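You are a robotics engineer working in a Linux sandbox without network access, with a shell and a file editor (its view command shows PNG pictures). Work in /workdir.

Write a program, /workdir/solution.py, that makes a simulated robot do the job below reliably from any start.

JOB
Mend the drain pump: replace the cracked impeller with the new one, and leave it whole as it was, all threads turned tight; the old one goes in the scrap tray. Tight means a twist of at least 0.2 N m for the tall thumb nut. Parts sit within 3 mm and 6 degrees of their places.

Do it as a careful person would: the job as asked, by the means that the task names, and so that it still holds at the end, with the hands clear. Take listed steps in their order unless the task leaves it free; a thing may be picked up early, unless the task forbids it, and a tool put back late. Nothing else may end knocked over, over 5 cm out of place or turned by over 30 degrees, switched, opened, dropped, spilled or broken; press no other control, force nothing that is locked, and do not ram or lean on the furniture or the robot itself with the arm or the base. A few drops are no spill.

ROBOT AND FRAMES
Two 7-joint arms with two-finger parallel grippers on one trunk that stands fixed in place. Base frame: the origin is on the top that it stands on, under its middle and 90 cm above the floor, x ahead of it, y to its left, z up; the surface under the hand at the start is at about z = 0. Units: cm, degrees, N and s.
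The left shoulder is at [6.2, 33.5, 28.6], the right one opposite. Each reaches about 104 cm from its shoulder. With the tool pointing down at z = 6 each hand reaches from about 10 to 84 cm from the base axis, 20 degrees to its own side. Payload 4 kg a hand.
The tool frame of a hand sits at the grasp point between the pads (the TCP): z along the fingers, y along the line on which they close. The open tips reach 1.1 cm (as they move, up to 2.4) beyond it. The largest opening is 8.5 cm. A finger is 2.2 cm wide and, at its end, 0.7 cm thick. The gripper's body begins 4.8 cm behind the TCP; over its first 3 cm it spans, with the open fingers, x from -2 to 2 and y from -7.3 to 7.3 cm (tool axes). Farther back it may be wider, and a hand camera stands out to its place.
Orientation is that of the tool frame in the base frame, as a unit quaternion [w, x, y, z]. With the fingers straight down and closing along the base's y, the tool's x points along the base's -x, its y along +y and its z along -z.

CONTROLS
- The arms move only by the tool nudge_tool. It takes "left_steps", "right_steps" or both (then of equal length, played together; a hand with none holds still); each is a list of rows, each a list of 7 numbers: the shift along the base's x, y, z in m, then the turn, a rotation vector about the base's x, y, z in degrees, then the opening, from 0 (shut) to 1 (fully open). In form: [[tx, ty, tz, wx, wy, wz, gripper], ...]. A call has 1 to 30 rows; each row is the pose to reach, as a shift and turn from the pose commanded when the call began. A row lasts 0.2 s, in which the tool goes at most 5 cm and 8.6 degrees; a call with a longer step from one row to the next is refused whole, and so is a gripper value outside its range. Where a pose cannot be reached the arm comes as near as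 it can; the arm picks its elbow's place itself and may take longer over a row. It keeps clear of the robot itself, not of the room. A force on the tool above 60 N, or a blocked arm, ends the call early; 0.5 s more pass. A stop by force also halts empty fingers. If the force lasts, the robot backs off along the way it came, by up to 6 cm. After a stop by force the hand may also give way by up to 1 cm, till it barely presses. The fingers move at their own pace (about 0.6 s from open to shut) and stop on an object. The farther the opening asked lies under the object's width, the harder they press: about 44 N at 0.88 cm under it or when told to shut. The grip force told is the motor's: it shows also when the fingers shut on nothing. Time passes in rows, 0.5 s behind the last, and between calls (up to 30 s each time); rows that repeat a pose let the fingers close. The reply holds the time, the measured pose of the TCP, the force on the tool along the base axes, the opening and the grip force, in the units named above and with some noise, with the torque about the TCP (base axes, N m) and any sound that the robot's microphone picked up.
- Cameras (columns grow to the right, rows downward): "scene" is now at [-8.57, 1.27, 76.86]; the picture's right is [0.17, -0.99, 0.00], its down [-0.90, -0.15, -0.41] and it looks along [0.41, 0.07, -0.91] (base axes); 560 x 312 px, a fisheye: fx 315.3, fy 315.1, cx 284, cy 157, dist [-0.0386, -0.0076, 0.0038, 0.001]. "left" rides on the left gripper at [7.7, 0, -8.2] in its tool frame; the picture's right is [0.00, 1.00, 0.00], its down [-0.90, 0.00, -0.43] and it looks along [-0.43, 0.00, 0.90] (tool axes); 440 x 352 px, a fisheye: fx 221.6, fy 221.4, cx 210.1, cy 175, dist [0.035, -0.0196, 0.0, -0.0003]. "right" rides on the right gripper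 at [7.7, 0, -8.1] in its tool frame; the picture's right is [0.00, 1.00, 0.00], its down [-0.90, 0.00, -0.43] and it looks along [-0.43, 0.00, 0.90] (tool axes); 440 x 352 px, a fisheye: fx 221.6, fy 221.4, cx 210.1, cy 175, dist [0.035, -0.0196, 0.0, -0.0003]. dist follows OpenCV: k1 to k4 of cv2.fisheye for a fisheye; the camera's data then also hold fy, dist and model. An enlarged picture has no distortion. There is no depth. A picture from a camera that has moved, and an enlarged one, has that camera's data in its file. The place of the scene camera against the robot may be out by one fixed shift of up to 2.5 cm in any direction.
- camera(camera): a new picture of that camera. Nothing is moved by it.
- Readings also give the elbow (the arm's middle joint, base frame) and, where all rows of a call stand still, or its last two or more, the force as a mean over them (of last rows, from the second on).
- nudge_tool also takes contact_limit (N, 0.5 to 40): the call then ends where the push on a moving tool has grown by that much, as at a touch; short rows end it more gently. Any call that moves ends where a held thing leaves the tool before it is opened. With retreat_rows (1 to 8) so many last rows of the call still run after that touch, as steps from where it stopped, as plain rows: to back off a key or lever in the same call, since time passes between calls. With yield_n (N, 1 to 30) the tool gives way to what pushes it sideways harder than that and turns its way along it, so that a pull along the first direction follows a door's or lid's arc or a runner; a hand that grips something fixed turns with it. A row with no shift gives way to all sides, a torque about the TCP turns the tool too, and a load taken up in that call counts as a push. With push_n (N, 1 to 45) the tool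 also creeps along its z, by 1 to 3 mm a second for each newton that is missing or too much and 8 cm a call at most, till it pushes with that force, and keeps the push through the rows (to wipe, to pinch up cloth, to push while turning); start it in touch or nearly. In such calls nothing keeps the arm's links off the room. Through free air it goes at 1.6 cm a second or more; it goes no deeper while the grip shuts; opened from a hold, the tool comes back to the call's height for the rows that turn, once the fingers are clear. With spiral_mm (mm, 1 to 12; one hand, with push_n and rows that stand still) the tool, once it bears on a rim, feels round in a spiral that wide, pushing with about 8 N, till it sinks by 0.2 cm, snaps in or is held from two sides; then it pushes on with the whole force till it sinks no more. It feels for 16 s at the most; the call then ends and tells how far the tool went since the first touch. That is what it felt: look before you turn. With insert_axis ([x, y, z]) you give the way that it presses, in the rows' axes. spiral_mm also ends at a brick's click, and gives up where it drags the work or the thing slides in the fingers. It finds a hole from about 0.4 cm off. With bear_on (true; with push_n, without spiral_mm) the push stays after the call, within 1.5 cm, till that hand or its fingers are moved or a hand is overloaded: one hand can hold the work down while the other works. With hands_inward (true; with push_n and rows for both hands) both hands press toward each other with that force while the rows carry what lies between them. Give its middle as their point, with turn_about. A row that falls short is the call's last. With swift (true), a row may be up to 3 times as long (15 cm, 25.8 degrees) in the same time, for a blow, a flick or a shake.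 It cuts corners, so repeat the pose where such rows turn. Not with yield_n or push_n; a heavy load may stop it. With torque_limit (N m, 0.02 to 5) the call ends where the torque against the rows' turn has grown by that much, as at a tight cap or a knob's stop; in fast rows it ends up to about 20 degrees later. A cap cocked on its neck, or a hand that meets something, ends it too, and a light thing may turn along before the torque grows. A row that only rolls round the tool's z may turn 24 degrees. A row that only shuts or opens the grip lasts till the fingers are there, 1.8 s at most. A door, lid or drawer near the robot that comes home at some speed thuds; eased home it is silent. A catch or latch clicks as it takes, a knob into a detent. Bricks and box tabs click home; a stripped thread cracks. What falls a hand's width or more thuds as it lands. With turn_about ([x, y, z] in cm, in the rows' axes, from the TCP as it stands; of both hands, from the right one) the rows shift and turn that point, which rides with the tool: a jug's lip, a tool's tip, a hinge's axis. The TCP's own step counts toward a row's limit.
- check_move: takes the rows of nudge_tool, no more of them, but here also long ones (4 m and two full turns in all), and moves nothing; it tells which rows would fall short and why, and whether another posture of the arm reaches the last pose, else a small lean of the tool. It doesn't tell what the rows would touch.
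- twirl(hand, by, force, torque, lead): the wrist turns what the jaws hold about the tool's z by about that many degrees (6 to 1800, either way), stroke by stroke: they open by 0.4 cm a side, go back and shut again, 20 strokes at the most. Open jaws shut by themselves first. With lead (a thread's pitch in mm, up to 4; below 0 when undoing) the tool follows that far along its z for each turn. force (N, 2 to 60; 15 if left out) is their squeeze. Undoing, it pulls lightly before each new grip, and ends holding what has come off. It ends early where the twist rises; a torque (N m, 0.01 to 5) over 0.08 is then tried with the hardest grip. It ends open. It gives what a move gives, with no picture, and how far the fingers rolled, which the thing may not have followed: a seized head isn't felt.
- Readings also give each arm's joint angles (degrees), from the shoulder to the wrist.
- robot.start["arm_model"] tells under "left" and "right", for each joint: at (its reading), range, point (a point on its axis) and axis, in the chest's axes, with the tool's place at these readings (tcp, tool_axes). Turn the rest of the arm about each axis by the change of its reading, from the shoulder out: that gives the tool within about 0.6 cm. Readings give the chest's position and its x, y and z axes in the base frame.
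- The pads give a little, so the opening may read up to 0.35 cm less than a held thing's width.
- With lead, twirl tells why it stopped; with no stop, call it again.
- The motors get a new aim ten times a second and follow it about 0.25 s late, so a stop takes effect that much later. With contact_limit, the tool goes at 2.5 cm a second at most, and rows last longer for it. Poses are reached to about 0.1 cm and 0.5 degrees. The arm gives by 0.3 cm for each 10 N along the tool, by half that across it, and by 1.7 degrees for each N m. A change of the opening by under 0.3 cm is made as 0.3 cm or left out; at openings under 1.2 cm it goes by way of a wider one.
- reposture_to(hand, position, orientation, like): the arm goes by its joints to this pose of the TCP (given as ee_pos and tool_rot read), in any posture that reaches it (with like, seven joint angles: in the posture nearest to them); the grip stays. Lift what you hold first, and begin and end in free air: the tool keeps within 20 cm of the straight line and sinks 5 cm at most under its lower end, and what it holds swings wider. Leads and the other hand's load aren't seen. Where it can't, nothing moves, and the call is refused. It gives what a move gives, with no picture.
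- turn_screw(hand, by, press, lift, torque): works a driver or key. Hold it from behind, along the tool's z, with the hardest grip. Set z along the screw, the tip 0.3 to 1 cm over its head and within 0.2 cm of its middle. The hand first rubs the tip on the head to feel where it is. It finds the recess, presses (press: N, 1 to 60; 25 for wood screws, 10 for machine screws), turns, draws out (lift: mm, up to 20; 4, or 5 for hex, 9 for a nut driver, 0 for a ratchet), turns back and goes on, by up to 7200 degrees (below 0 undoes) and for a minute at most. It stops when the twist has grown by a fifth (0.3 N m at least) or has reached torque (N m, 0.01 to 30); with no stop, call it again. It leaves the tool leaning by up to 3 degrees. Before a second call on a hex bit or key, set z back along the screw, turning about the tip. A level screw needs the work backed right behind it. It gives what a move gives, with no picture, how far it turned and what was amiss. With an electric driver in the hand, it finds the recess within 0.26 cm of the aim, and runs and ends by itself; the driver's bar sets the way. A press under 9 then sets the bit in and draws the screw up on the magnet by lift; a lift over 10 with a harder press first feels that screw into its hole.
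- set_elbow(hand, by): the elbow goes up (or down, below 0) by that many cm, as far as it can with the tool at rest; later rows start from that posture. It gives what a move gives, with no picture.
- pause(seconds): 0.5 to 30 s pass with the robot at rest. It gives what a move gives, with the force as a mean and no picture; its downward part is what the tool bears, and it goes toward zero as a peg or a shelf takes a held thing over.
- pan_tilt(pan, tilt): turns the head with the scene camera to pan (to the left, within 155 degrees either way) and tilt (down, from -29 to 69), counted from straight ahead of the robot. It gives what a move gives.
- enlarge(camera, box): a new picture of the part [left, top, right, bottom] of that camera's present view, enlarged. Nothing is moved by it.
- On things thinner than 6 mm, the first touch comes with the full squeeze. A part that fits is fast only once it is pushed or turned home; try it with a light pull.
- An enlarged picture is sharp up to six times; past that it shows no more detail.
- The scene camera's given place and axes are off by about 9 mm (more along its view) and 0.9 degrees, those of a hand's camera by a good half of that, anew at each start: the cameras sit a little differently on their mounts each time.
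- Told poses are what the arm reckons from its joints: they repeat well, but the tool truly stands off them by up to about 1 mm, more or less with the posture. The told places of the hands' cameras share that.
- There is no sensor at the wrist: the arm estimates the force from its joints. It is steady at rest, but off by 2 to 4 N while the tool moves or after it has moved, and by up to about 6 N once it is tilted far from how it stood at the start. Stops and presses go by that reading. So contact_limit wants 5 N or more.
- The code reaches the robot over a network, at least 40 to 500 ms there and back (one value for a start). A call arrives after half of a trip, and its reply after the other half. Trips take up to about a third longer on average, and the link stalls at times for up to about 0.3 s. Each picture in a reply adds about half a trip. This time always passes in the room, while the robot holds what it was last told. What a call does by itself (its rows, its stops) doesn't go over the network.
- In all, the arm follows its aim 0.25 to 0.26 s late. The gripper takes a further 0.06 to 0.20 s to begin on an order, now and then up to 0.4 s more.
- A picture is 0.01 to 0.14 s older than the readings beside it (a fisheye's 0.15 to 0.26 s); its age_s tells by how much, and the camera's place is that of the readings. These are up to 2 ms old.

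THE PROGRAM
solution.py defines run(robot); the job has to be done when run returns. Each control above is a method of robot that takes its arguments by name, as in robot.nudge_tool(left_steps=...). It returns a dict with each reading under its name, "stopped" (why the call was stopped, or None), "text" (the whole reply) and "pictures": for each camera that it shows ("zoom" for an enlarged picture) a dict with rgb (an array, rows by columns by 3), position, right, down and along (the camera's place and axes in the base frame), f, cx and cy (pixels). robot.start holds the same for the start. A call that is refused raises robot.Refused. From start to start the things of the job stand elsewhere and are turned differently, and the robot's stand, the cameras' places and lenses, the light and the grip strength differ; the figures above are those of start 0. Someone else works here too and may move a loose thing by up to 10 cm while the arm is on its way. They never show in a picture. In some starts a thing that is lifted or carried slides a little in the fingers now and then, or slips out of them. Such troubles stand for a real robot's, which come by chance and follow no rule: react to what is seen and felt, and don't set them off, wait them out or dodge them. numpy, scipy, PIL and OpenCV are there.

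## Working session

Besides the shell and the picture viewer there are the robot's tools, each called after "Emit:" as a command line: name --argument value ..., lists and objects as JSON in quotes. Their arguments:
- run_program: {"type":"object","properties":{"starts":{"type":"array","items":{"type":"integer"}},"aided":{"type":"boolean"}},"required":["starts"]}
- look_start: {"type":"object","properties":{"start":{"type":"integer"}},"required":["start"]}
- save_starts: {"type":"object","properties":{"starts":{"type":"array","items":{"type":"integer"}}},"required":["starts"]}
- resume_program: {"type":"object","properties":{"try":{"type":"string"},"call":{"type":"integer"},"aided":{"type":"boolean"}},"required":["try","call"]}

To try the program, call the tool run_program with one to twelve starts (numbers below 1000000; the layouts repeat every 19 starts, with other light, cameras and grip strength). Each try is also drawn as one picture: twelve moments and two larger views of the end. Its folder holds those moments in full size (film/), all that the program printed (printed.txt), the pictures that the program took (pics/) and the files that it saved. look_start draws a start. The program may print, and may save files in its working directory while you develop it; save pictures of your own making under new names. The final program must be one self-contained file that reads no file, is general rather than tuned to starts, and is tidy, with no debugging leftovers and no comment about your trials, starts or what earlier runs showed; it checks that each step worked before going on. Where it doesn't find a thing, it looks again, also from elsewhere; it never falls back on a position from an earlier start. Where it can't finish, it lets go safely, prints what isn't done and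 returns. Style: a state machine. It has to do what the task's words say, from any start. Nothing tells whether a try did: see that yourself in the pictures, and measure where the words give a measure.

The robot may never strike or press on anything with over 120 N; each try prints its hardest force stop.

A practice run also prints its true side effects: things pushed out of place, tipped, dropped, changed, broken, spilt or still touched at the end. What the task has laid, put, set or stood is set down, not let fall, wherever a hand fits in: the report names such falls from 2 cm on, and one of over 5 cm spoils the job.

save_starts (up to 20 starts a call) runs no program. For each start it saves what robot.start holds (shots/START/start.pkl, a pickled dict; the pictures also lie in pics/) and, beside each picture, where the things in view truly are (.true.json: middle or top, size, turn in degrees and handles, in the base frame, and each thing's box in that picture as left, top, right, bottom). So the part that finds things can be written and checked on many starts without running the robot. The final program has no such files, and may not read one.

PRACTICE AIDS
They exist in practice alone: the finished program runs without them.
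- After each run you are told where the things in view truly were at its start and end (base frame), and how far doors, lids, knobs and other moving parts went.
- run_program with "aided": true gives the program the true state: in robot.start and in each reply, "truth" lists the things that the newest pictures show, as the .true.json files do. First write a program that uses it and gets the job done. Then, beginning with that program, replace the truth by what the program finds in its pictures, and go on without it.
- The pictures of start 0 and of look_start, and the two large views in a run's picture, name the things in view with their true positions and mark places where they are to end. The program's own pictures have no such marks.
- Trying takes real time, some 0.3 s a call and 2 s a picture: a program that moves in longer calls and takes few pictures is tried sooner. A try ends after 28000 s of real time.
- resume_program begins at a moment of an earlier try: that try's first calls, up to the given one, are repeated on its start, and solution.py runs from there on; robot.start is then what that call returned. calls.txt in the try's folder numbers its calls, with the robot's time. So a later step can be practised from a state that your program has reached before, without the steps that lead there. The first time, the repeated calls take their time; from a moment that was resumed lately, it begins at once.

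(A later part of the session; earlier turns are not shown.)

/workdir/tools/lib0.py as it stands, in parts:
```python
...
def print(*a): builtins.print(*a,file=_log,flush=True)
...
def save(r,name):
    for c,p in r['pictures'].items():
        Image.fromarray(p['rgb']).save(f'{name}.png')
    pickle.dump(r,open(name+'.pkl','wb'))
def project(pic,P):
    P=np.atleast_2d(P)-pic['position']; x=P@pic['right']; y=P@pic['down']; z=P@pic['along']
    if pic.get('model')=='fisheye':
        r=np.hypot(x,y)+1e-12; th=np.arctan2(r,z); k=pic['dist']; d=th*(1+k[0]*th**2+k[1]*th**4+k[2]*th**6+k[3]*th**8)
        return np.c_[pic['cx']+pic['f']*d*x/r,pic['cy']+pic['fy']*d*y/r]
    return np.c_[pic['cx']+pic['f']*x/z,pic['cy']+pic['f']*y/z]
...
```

View /workdir/v/m1.png

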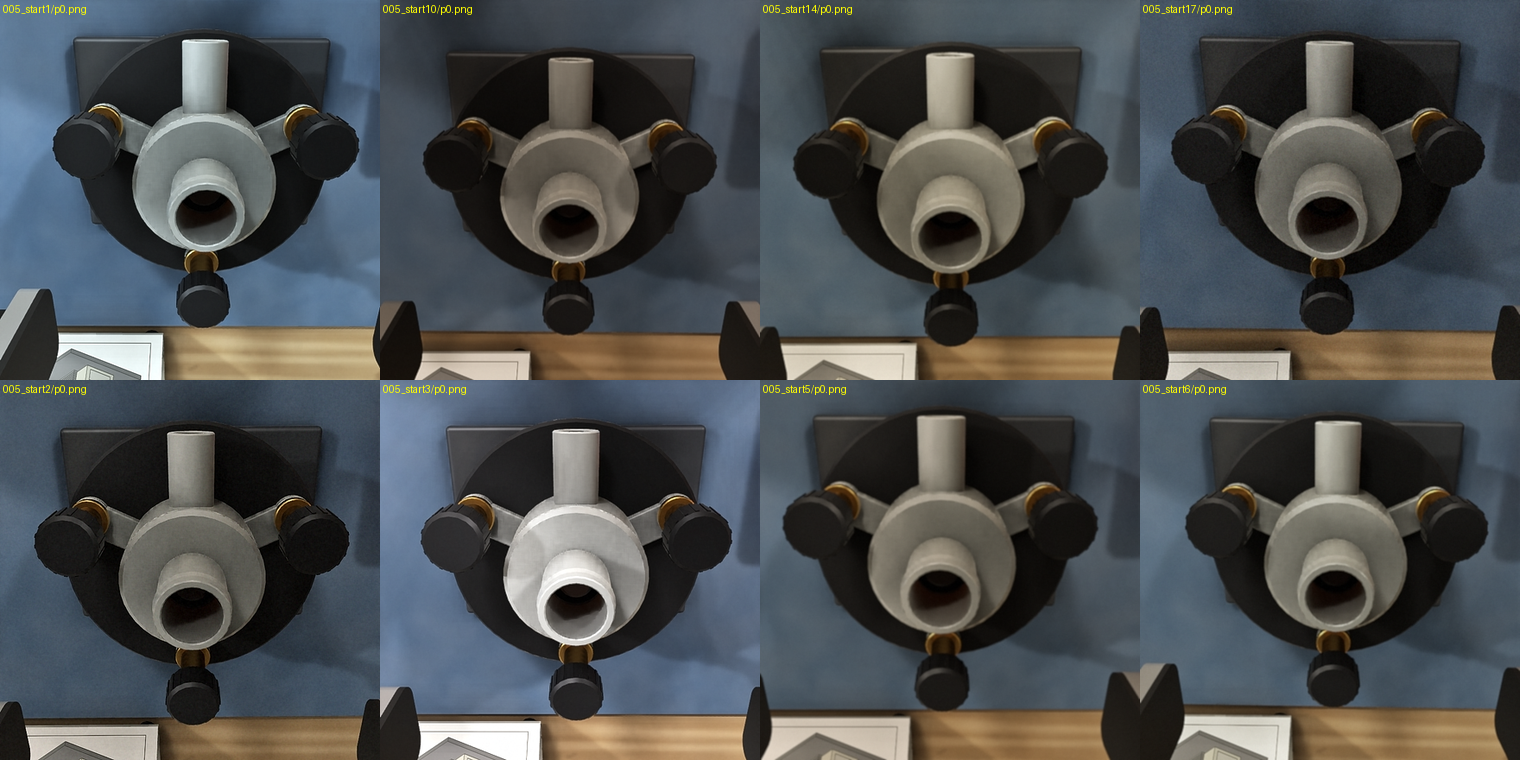

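View /workdir/v/m2.png

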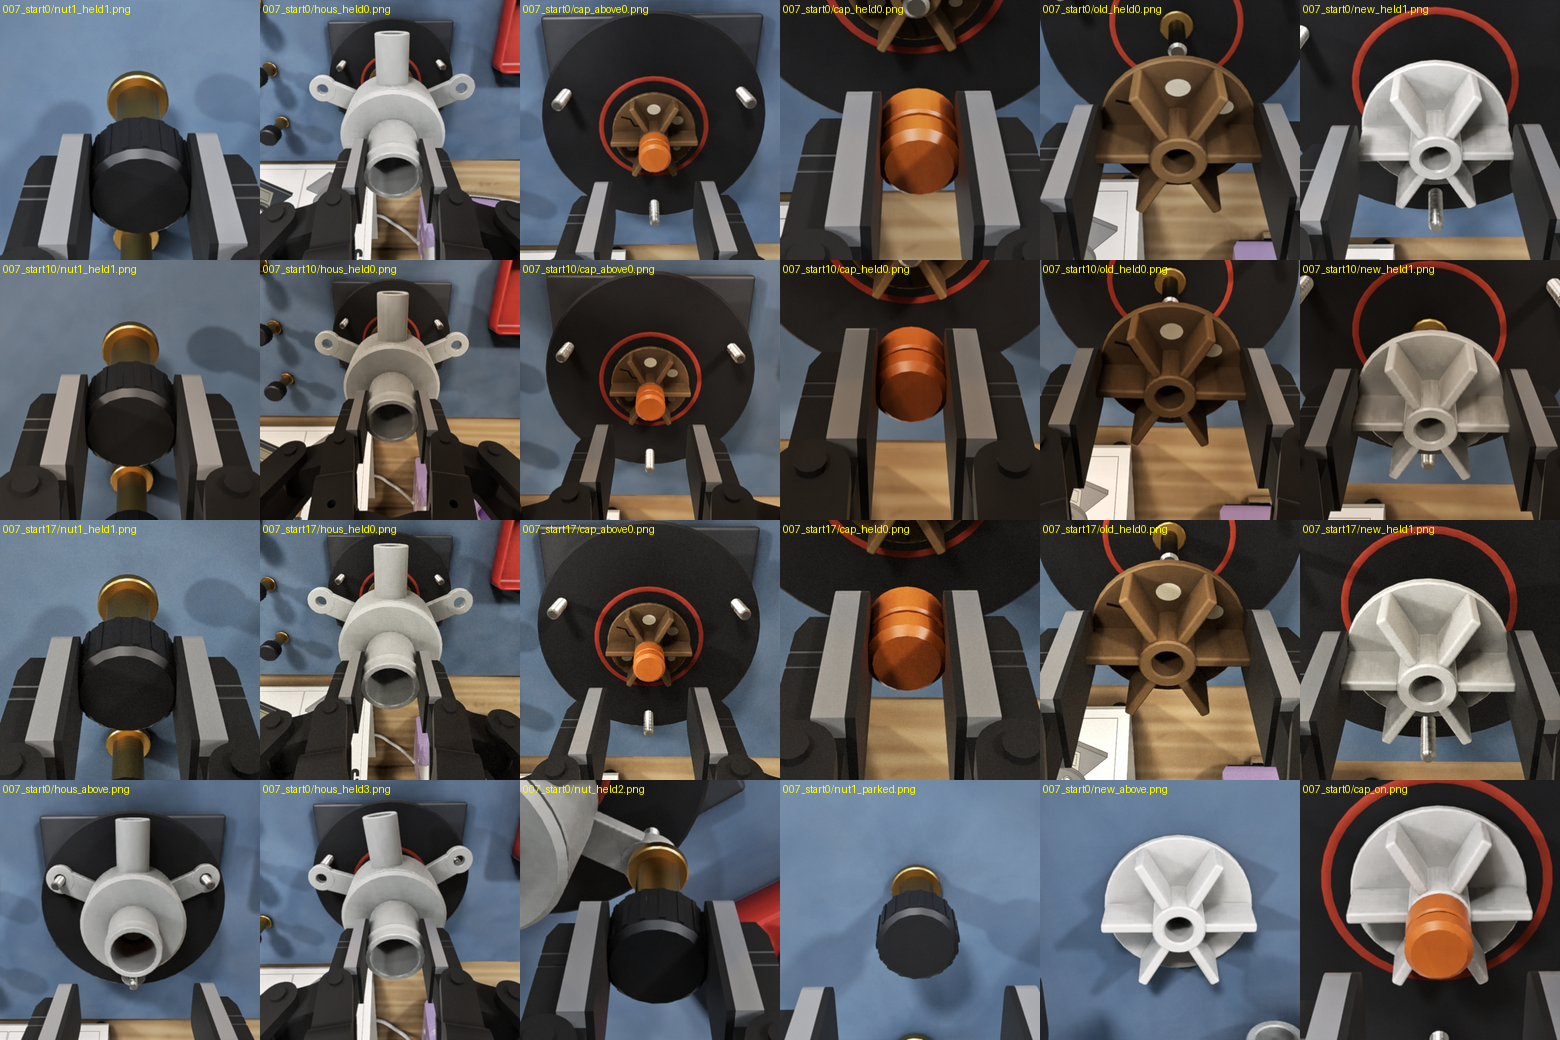

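```bash
mkdir -p /workdir/dev; cd /workdir/dev; cat > geo.py <<'E'
import numpy as np, cv2
from scipy.spatial.transform import Rotation

def pose(p=(0, 0, 0), turn=(0, 0, 0)):
    T = np.eye(4)
    T[:3, :3] = Rotation.from_rotvec(np.array(turn, float), degrees=True).as_matrix()
    T[:3, 3] = p
    return T

def apply(T, points):
    return np.asarray(points, float) @ T[:3, :3].T + T[:3, 3]

inv = np.linalg.inv
def unit(v):
    return v / (np.linalg.norm(v, axis=-1, keepdims=True) + 1e-12)

class Cone:
    def __init__(self, paint, low, high, at):
        self.paint, self.at = paint, at
        (self.r0, self.z0), (self.r1, self.z1) = low, high
        self.slope = (self.r1 - self.r0) / (self.z1 - self.z0)

    def hit(self, eye, rays):
        dx, dy, dz = rays.T
        ends = (np.array([[self.z0], [self.z1]]) - eye[2]) / dz
        near, far = ends.min(0), ends.max(0)
        r, dr = self.r0 + self.slope * (eye[2] - self.z0), self.slope * dz
        a = dx * dx + dy * dy - dr * dr
        b = eye[0] * dx + eye[1] * dy - r * dr
        c = eye[0] ** 2 + eye[1] ** 2 - r * r
        side = (-b - np.sqrt(b * b - a * c)) / a
        t = np.where((a * near + 2 * b) * near + c <= 0, near, side)
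        return np.where((t >= near) & (t <= far) & (t > 0), t, np.inf)

    def edges(self, eye, step):
        for r, z in ((self.r0, self.z0), (self.r1, self.z1)):
            a = np.linspace(0, 2 * np.pi, max(12, int(2 * np.pi * r / step)), endpoint=False)
            yield np.c_[r * np.cos(a), r * np.sin(a), 0 * a + z], np.c_[-np.sin(a), np.cos(a), 0 * a]
        cosine = (self.r0 + self.slope * (eye[2] - self.z0)) / (np.hypot(*eye[:2]) + 1e-9)
        if abs(cosine) < 1:
            for a in np.arctan2(eye[1], eye[0]) + np.arccos(cosine) * np.array([1, -1]):
                yield line([self.r0 * np.cos(a), self.r0 * np.sin(a), self.z0],
                           [self.r1 * np.cos(a), self.r1 * np.sin(a), self.z1], step)

class Block:
    def __init__(self, paint, low, high, at=np.eye(4)):
        self.paint, self.at = paint, at
        self.corners = np.sort(np.array([low, high], float), axis=0)

    def hit(self, eye, rays):
        ends = (self.corners - eye)[:, None] / rays
        near, far = ends.min(0).max(1), ends.max(0).min(1)
        return np.where((near <= far) & (near > 0), near, np.inf)

    def edges(self, eye, step):
        for pick in np.ndindex(2, 2, 2):
            start = self.corners[pick, [0, 1, 2]]
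            for axis in np.flatnonzero(np.array(pick) == 0):
                end = start.copy()
                end[axis] = self.corners[1, axis]
                yield line(start, end, step)

def line(start, end, step):
    start, way = np.array(start), np.subtract(end, start)
    n = int(round(np.linalg.norm(way) / step))
    return start + np.outer((np.arange(n) + 0.5) / max(n, 1), way), np.tile(unit(way), (n, 1))

def lathe(paint, profile, at=np.eye(4)):
    return [Cone(paint, a, b, at) for a, b in zip(profile, profile[1:]) if b[1] > a[1]]

def disc(paint, r, z, at=np.eye(4)):
    return lathe(paint, [(r, z - 0.005), (r, z + 0.005)], at)

def cast(scene, eye, rays):
    depth, paint = np.full(len(rays), np.inf), np.zeros(len(rays), int)
    with np.errstate(all="ignore"):
        for solids, T in scene:
            for solid in solids:
                back = inv(T @ solid.at)
                t = solid.hit(apply(back, eye), rays @ back[:3, :3].T)
                paint[t < depth] = solid.paint
                depth = np.minimum(depth, t)
    return depth, paint
E
cat > models.py <<'E'
from geo import *
BOARD,BLACK,GREY,BRASS,ORANGE,RED,BROWN,STEEL,HOLE,HAND=range(10)
P0=dict(
 n_cr=0.9,n_cz=0.3,n_sr=0.62,n_hz=3.1,n_hr=1.22,n_hc=4.42,n_hr2=1.05,
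 c_r=0.8,c_z=1.35,c_r2=0.66,
 i_r=2.4,i_z=0.2,i_hr=0.8,i_vr=2.33,i_vt=0.15,i_vz=1.8,i_br=0.45,
 h_r=3.05,h_z=3.85,h_z2=4.0,h_r2=2.9,h_ir=1.4,h_br=1.5,h_bz=5.9,h_tr=1.4,h_bore=1.12,h_or=0.95,h_oz=1.8,h_ol=6.2,h_ew=0.7,h_ez=0.4,h_er=0.95,h_hole=0.42,
 m_fr=6.6,m_fz=5.8,m_ro=3.0,m_ri=2.75,m_br=0.75,m_sr=0.4,m_str=0.3,m_stz=8.2,m_sc=8.0,m_str2=0.2,m_px=6.0,m_py=7.5,m_pz=0.6,
 s_r=5.4,s_a=115.,
)
def build(P):
    g=type('P',(),P)
    angs=(0,g.s_a,-g.s_a)
    studs=[pose(turn=(0,0,a))@pose((g.s_r,0,0)) for a in angs]
    M={}
    M['nut']=lathe(BRASS,[(g.n_cr,0),(g.n_cr,g.n_cz),(g.n_sr,g.n_cz),(g.n_sr,g.n_hz)])+lathe(BLACK,[(g.n_hr,g.n_hz),(g.n_hr,g.n_hc),(g.n_hr2,4.6)])
    M['cap']=lathe(ORANGE,[(g.c_r,0),(g.c_r,g.c_z),(g.c_r2,1.5)])
    for nm,pt in (('new',GREY),('old',BROWN)):
        M[nm]=lathe(pt,[(g.i_r,0),(g.i_r,g.i_z),(g.i_hr,g.i_z),(g.i_hr,1.8)])+[Block(pt,(-g.i_vt,-g.i_vr,0.1),(g.i_vt,g.i_vr,g.i_vz-0.01),pose(turn=(0,0,a))) for a in (0,60,120)]+disc(HOLE,g.i_br,1.8)
    H=lathe(GREY,[(g.h_r,0),(g.h_r,g.h_z),(g.h_r2,g.h_z2),(g.h_ir,g.h_z2),(g.h_ir,g.h_bz-0.4),(g.h_br,g.h_bz),(g.h_tr,6.6)])+disc(HOLE,g.h_bore,6.6)
    H+=lathe(GREY,[(g.h_or,2.5),(g.h_or,g.h_ol)],pose((0,0,g.h_oz),(0,-90,0)))
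    for s in studs:
        H+=[Block(GREY,(-3,-g.h_ew,0),(-g.h_er+0.15,g.h_ew,g.h_ez),s)]+lathe(GREY,[(g.h_er,0),(g.h_er,0.5)],s)+disc(HOLE,g.h_hole,0.5,s)
    M['housing']=H
    m=lathe(BLACK,[(g.m_fr,g.m_fz),(g.m_fr,6.2)])+[Block(BLACK,(-g.m_px,-g.m_py,0),(g.m_px,g.m_py,g.m_pz))]+disc(RED,g.m_ro,6.21)+disc(BLACK,g.m_ri,6.22)+lathe(BRASS,[(g.m_br,6.2),(g.m_br,6.4)])+lathe(STEEL,[(g.m_sr,6.4),(g.m_sr,8.88),(0.28,9.0)])
    for s in studs: m+=lathe(STEEL,[(g.m_str,6.2),(g.m_str,g.m_sc),(g.m_str2,g.m_stz)],s)
    M['motor']=m
    M['studs']=studs
    return M
def tip(w): return 1.1+np.sqrt(32.66-(w/2-0.6)**2)-4.398
def hand(w):
    t=tip(w); S=[Block(HAND,(-2.2,-8,-7),(2.2,8,-4.6))]
    for s in (1,-1):
        S+=[Block(HAND,(-1.2,s*(w/2-0.08),t-4),(1.2,s*(w/2+0.8),t+0.08)),Block(HAND,(-1.4,s*(w/2+0.5),t-4),(1.4,s*(w/2+1.7),t-0.5)),Block(HAND,(-2.1,s*(w/2-0.3),-7),(2.1,s*8,t-2.8))]
    return S
E
cat > view0.py <<'E'
from models import *
import pickle
np.set_printoptions(precision=3,suppress=True,linewidth=170)
MOUNT=np.eye(4); MOUNT[:3,:3]=np.array([[0,1,0],[-.9025,0,-.4307],[-.4307,0,.9025]]).T; MOUNT[:3,3]=[7.76,0,-8.14]
class View:
    def __init__(s,pic,w=8.5):
        s.pic=pic; s.told=np.eye(4); s.told[:3,:3]=Rotation.from_matrix(np.c_[pic['right'],pic['down'],pic['along']]).as_matrix(); s.told[:3,3]=pic['position']
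        s.tool=s.told@inv(MOUNT); s.w=w; s.rgb=pic['rgb']
        s.img=cv2.GaussianBlur(np.sqrt(pic['rgb'].astype(np.float32)+4)*16,(0,0),0.8)
    def project(s,P,fix):
        Q=apply(inv(s.told@fix),P); pic=s.pic
        if pic.get('model')=='fisheye':
            r=np.hypot(Q[...,0],Q[...,1])+1e-9; th=np.arctan2(r,Q[...,2]); d=th*np.polyval([*pic['dist'][::-1],1],th*th)/r
        else: d=1/Q[...,2]
        return Q[...,:2]*d[...,None]*[pic['f'],pic.get('fy',pic['f'])]+[pic['cx'],pic['cy']]
def outline(view,fix,solids,T,others,step):
    eye=(view.told@fix)[:3,3]; pts=[];tan=[];own=[]
    for so in solids:
        F=T@so.at
        for p,t in so.edges(apply(inv(F),eye),step):
            pts.append(apply(F,p)); tan.append(t@F[:3,:3].T); own+= [so.paint]*len(p)
    pts=np.vstack(pts); tan=np.vstack(tan); own=np.array(own)
    idx=np.arange(len(pts))
    side=unit(np.cross(tan,pts-eye)); scene=[(solids,T),*others,(hand(view.w),view.tool)]
    d=[cast(scene,eye,pts+s*0.02*side-eye) for s in (1,-1)]
    (d1,p1),(d2,p2)=d; tol=0.25/np.linalg.norm(pts-eye,axis=1)
    a=(p1==own)&(abs(d1-1)<tol)&(d2>1-tol/5); b=(p2==own)&(abs(d2-1)<tol)&(d1>1-tol/5)
    keep=(a|b)&(p1!=p2)&(p1!=HAND)&(p2!=HAND)
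    out=np.where(a[:,None],-side,side); beyond=np.where(a,p2,p1)
    uv=view.project(pts,fix); h,w=view.rgb.shape[:2]; keep&=(uv>4).all(1)&(uv<[w-5,h-5]).all(1)
    return pts[keep],tan[keep],out[keep],own[keep],beyond[keep],idx[keep]
def load(f,w=8.5):
    r=pickle.load(open(f,'rb')); v=View(list(r['pictures'].values())[0],w); v.truth=r.get('truth',[]); v.name=f; return v
def draw(view,fix,scene,scale=1.5,step=0.12):
    im=cv2.resize(view.rgb[:,:,::-1].copy(),None,fx=scale,fy=scale,interpolation=cv2.INTER_CUBIC)
    for i,(so,T) in enumerate(scene):
        p=outline(view,fix,so,T,scene[:i]+scene[i+1:],step)[0]
        for u,v in (view.project(p,fix)+0.5)*scale-0.5: cv2.circle(im,(int(u*16),int(v*16)),12,(0,255,0),-1,cv2.LINE_AA,4)
    return im
def measure(view,uv,n,reach):
    s=np.arange(-reach-1,reach+1.01,0.5); t=np.c_[-n[:,1],n[:,0]]
    prof=0
    for k in (-1.5,0,1.5):
        g=(uv[:,None]+s[None,:,None]*n[:,None]+k*t[:,None]).astype(np.float32)
        prof=prof+cv2.remap(view.img,g[...,0],g[...,1],cv2.INTER_LINEAR,borderMode=cv2.BORDER_REPLICATE)/3
    g=np.linalg.norm(prof[:,2:]-prof[:,:-2],axis=2); s=s[1:-1]
    sc=np.sqrt(g)*np.exp(-0.5*(s/reach)**2)
    pk=np.zeros_like(g,bool); pk[:,1:-1]=(g[:,1:-1]>=g[:,:-2])&(g[:,1:-1]>=g[:,2:])
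    i=np.clip((sc*pk).argmax(1),1,len(s)-2); j=np.arange(len(i)); a,b,c=g[j,i-1],g[j,i],g[j,i+1]
    off=s[i]+0.25*(a-c)/np.minimum(a-2*b+c,-1e-6)
    return off,np.where(pk[j,i],np.clip((b-3)/10,0,1),0)
E
cat > t1.py <<'E'
from view0 import *
M=build(P0); C=pose((28.5,11,0.9))
def pump(M,C): return [(M['motor'],C),(M['housing'],C@pose((0,0,6.2)))]+[(M['nut'],C@s@pose((0,0,6.7))) for s in M['studs']]
vs=[load(f'../runs/{f}.pkl') for f in ['003_start0/c1','003_start0/c2','004_start0/o0','004_start0/o1']]
fix=np.eye(4)
from scipy.optimize import least_squares
x=np.zeros(6)
for reach in (30,20,12,8,5,3):
    fix=pose(x[:3],x[3:]); obs=[]
    sc=pump(M,C)
    for v in vs:
        for i,(so,T) in enumerate(sc):
            p,t,o,*_=outline(v,fix,so,T,sc[:i]+sc[i+1:],0.2)
            if not len(p): continue
            uv=v.project(p,fix); tt=unit(v.project(p+0.01*t,fix)-uv); n=np.c_[tt[:,1],-tt[:,0]]
            off,w=measure(v,uv,n,reach); obs.append((v,p,uv+off[:,None]*n,n,w))
    def res(x):
        f=pose(x[:3],x[3:]); return np.concatenate([((v.project(p,f)-q)*n).sum(1)*w for v,p,q,n,w in obs])
    x=least_squares(res,x,loss='cauchy',f_scale=reach/3).x; print(x,np.median(abs(res(x))))
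fix=pose(x[:3],x[3:])
ims=[draw(v,fix,pump(M,C),1.6) for v in vs]
cv2.imwrite('../v/m1.png',np.vstack([np.hstack(ims[:2]),np.hstack(ims[2:])]))
E
time python3 t1.py
```

```text
[-0.338 -0.061  0.434  0.218  0.213  0.41 ] 3.023240377002619
[-0.319 -0.064  0.48   0.256  0.109  0.439] 2.649404252591506
[-0.311 -0.07   0.486  0.229  0.075  0.459] 2.4001633696768545
[-0.317 -0.087  0.486  0.185  0.096  0.457] 2.1120619906087645
[-0.312 -0.083  0.478  0.184  0.099  0.435] 1.6608456368817288
[-0.337 -0.101  0.419  0.11   0.174  0.435] 0.7233371919705812
real	0m2.809s
user	0m3.331s
sys	0m0.186s
```

View /workdir/v/m1.png

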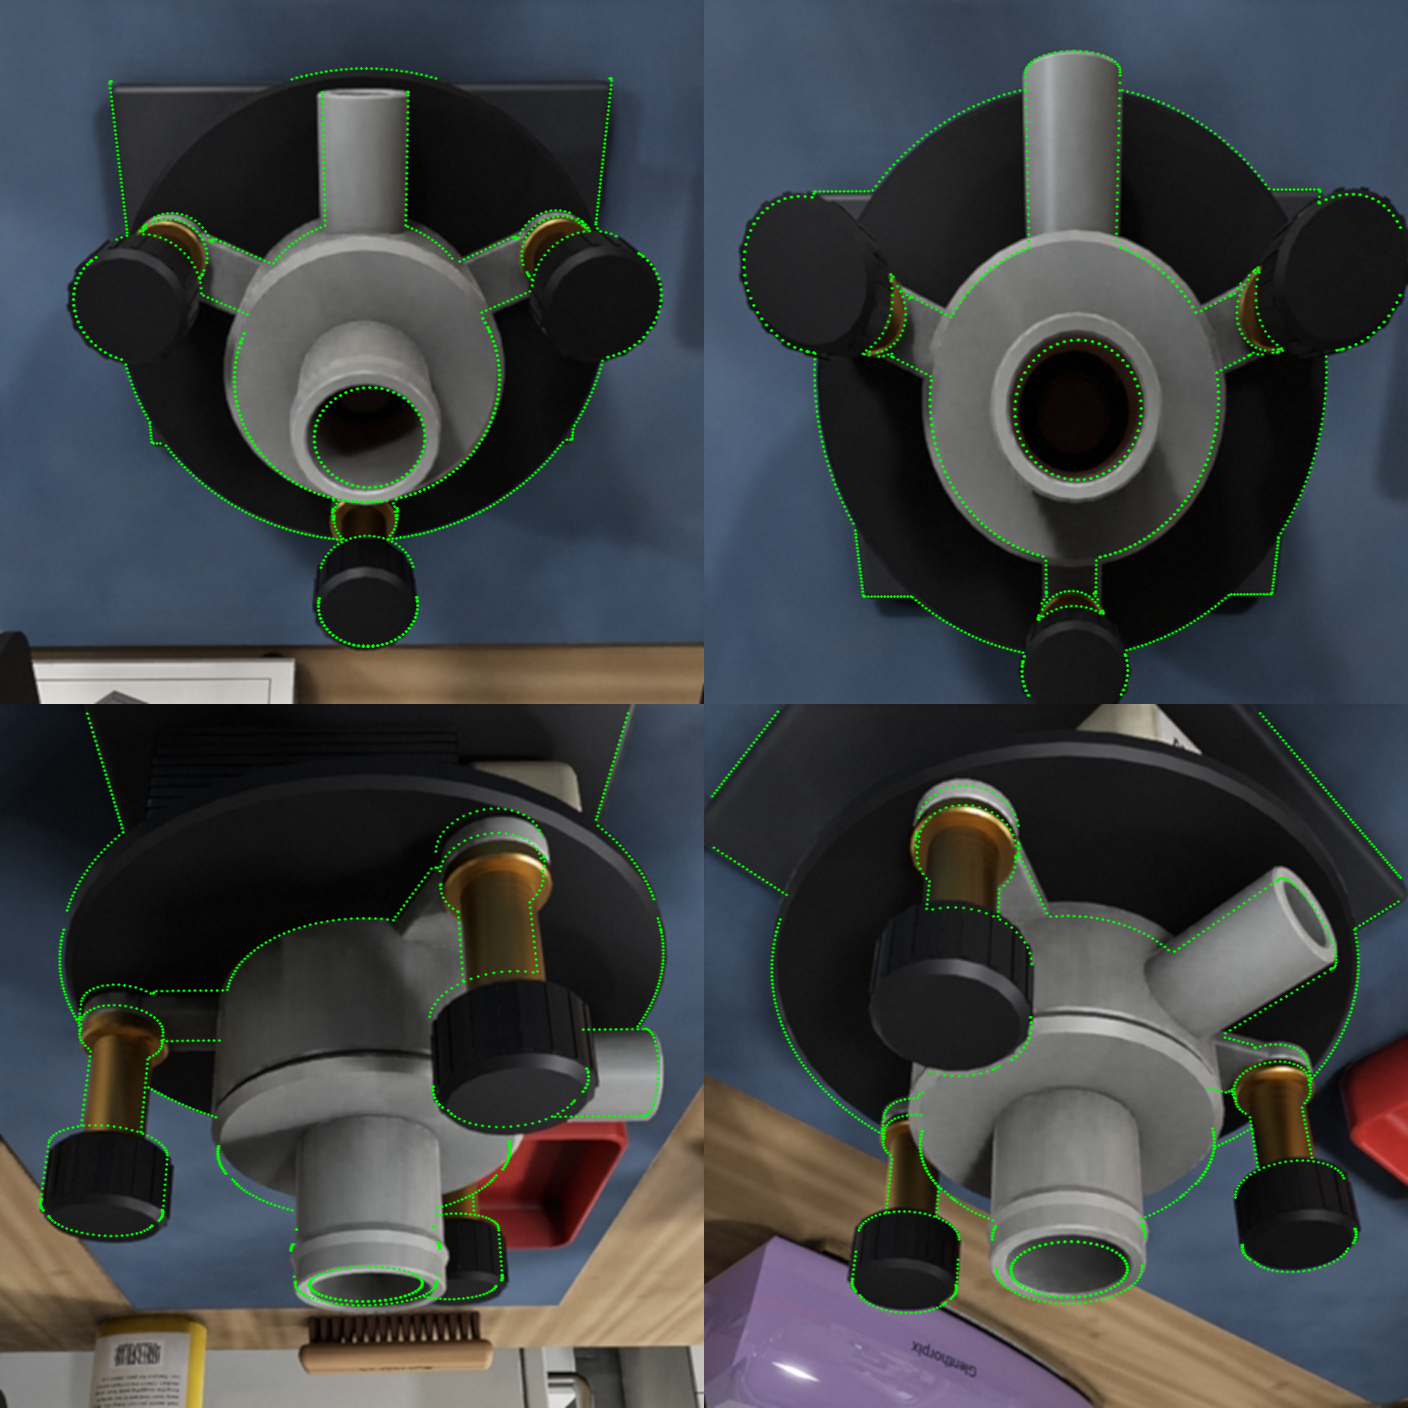

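```bash
cd /workdir; ls; ls dev tools runs; cat dev/geo.py; cat dev/models.py
```

```text
dev
pics
runs
shots
solution.py
start0
tools
v
dev:
geo.py
models.py
t1.py
view0.py

runs:
002_start0
003_start0
004_start0
005_start1
005_start10
005_start14
005_start17
005_start2
005_start3
005_start5
005_start6
006_start0
007_start0
007_start10
007_start17
007_start3

tools:
e1.py
e2.py
e3.py
e4.py
e5.py
lg.py
lib0.py
mont.py
pk.py
summ.py
import numpy as np, cv2
from scipy.spatial.transform import Rotation

def pose(p=(0, 0, 0), turn=(0, 0, 0)):
    T = np.eye(4)
    T[:3, :3] = Rotation.from_rotvec(np.array(turn, float), degrees=True).as_matrix()
    T[:3, 3] = p
    return T

def apply(T, points):
    return np.asarray(points, float) @ T[:3, :3].T + T[:3, 3]

inv = np.linalg.inv
def unit(v):
    return v / (np.linalg.norm(v, axis=-1, keepdims=True) + 1e-12)

class Cone:
    def __init__(self, paint, low, high, at):
        self.paint, self.at = paint, at
        (self.r0, self.z0), (self.r1, self.z1) = low, high
        self.slope = (self.r1 - self.r0) / (self.z1 - self.z0)

    def hit(self, eye, rays):
        dx, dy, dz = rays.T
        ends = (np.array([[self.z0], [self.z1]]) - eye[2]) / dz
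        near, far = ends.min(0), ends.max(0)
        r, dr = self.r0 + self.slope * (eye[2] - self.z0), self.slope * dz
        a = dx * dx + dy * dy - dr * dr
        b = eye[0] * dx + eye[1] * dy - r * dr
        c = eye[0] ** 2 + eye[1] ** 2 - r * r
        side = (-b - np.sqrt(b * b - a * c)) / a
        t = np.where((a * near + 2 * b) * near + c <= 0, near, side)
        return np.where((t >= near) & (t <= far) & (t > 0), t, np.inf)

    def edges(self, eye, step):
        for r, z in ((self.r0, self.z0), (self.r1, self.z1)):
            a = np.linspace(0, 2 * np.pi, max(12, int(2 * np.pi * r / step)), endpoint=False)
            yield np.c_[r * np.cos(a), r * np.sin(a), 0 * a + z], np.c_[-np.sin(a), np.cos(a), 0 * a]
        cosine = (self.r0 + self.slope * (eye[2] - self.z0)) / (np.hypot(*eye[:2]) + 1e-9)
        if abs(cosine) < 1:
            for a in np.arctan2(eye[1], eye[0]) + np.arccos(cosine) * np.array([1, -1]):
                yield line([self.r0 * np.cos(a), self.r0 * np.sin(a), self.z0],
                           [self.r1 * np.cos(a), self.r1 * np.sin(a), self.z1], step)

class Block:
    def __init__(self, paint, low, high, at=np.eye(4)):
        self.paint, self.at = paint, at
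        self.corners = np.sort(np.array([low, high], float), axis=0)

    def hit(self, eye, rays):
        ends = (self.corners - eye)[:, None] / rays
        near, far = ends.min(0).max(1), ends.max(0).min(1)
        return np.where((near <= far) & (near > 0), near, np.inf)

    def edges(self, eye, step):
        for pick in np.ndindex(2, 2, 2):
            start = self.corners[pick, [0, 1, 2]]
            for axis in np.flatnonzero(np.array(pick) == 0):
                end = start.copy()
                end[axis] = self.corners[1, axis]
                yield line(start, end, step)

def line(start, end, step):
    start, way = np.array(start), np.subtract(end, start)
    n = int(round(np.linalg.norm(way) / step))
    return start + np.outer((np.arange(n) + 0.5) / max(n, 1), way), np.tile(unit(way), (n, 1))

def lathe(paint, profile, at=np.eye(4)):
    return [Cone(paint, a, b, at) for a, b in zip(profile, profile[1:]) if b[1] > a[1]]

def disc(paint, r, z, at=np.eye(4)):
    return lathe(paint, [(r, z - 0.005), (r, z + 0.005)], at)

def cast(scene, eye, rays):
    depth, paint = np.full(len(rays), np.inf), np.zeros(len(rays), int)
    with np.errstate(all="ignore"):
        for solids, T in scene:
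            for solid in solids:
                back = inv(T @ solid.at)
                t = solid.hit(apply(back, eye), rays @ back[:3, :3].T)
                paint[t < depth] = solid.paint
                depth = np.minimum(depth, t)
    return depth, paint
from geo import *
BOARD,BLACK,GREY,BRASS,ORANGE,RED,BROWN,STEEL,HOLE,HAND=range(10)
P0=dict(
 n_cr=0.9,n_cz=0.3,n_sr=0.62,n_hz=3.1,n_hr=1.22,n_hc=4.42,n_hr2=1.05,
 c_r=0.8,c_z=1.35,c_r2=0.66,
 i_r=2.4,i_z=0.2,i_hr=0.8,i_vr=2.33,i_vt=0.15,i_vz=1.8,i_br=0.45,
 h_r=3.05,h_z=3.85,h_z2=4.0,h_r2=2.9,h_ir=1.4,h_br=1.5,h_bz=5.9,h_tr=1.4,h_bore=1.12,h_or=0.95,h_oz=1.8,h_ol=6.2,h_ew=0.7,h_ez=0.4,h_er=0.95,h_hole=0.42,
 m_fr=6.6,m_fz=5.8,m_ro=3.0,m_ri=2.75,m_br=0.75,m_sr=0.4,m_str=0.3,m_stz=8.2,m_sc=8.0,m_str2=0.2,m_px=6.0,m_py=7.5,m_pz=0.6,
 s_r=5.4,s_a=115.,
)
def build(P):
    g=type('P',(),P)
    angs=(0,g.s_a,-g.s_a)
    studs=[pose(turn=(0,0,a))@pose((g.s_r,0,0)) for a in angs]
    M={}
    M['nut']=lathe(BRASS,[(g.n_cr,0),(g.n_cr,g.n_cz),(g.n_sr,g.n_cz),(g.n_sr,g.n_hz)])+lathe(BLACK,[(g.n_hr,g.n_hz),(g.n_hr,g.n_hc),(g.n_hr2,4.6)])
    M['cap']=lathe(ORANGE,[(g.c_r,0),(g.c_r,g.c_z),(g.c_r2,1.5)])
    for nm,pt in (('new',GREY),('old',BROWN)):
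        M[nm]=lathe(pt,[(g.i_r,0),(g.i_r,g.i_z),(g.i_hr,g.i_z),(g.i_hr,1.8)])+[Block(pt,(-g.i_vt,-g.i_vr,0.1),(g.i_vt,g.i_vr,g.i_vz-0.01),pose(turn=(0,0,a))) for a in (0,60,120)]+disc(HOLE,g.i_br,1.8)
    H=lathe(GREY,[(g.h_r,0),(g.h_r,g.h_z),(g.h_r2,g.h_z2),(g.h_ir,g.h_z2),(g.h_ir,g.h_bz-0.4),(g.h_br,g.h_bz),(g.h_tr,6.6)])+disc(HOLE,g.h_bore,6.6)
    H+=lathe(GREY,[(g.h_or,2.5),(g.h_or,g.h_ol)],pose((0,0,g.h_oz),(0,-90,0)))
    for s in studs:
        H+=[Block(GREY,(-3,-g.h_ew,0),(-g.h_er+0.15,g.h_ew,g.h_ez),s)]+lathe(GREY,[(g.h_er,0),(g.h_er,0.5)],s)+disc(HOLE,g.h_hole,0.5,s)
    M['housing']=H
    m=lathe(BLACK,[(g.m_fr,g.m_fz),(g.m_fr,6.2)])+[Block(BLACK,(-g.m_px,-g.m_py,0),(g.m_px,g.m_py,g.m_pz))]+disc(RED,g.m_ro,6.21)+disc(BLACK,g.m_ri,6.22)+lathe(BRASS,[(g.m_br,6.2),(g.m_br,6.4)])+lathe(STEEL,[(g.m_sr,6.4),(g.m_sr,8.88),(0.28,9.0)])
    for s in studs: m+=lathe(STEEL,[(g.m_str,6.2),(g.m_str,g.m_sc),(g.m_str2,g.m_stz)],s)
    M['motor']=m
    M['studs']=studs
    return M
def tip(w): return 1.1+np.sqrt(32.66-(w/2-0.6)**2)-4.398
def hand(w):
    t=tip(w); S=[Block(HAND,(-2.2,-8,-7),(2.2,8,-4.6))]
    for s in (1,-1):
        S+=[Block(HAND,(-1.2,s*(w/2-0.08),t-4),(1.2,s*(w/2+0.8),t+0.08)),Block(HAND,(-1.4,s*(w/2+0.5),t-4),(1.4,s*(w/2+1.7),t-0.5)),Block(HAND,(-2.1,s*(w/2-0.3),-7),(2.1,s*8,t-2.8))]
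    return S
```

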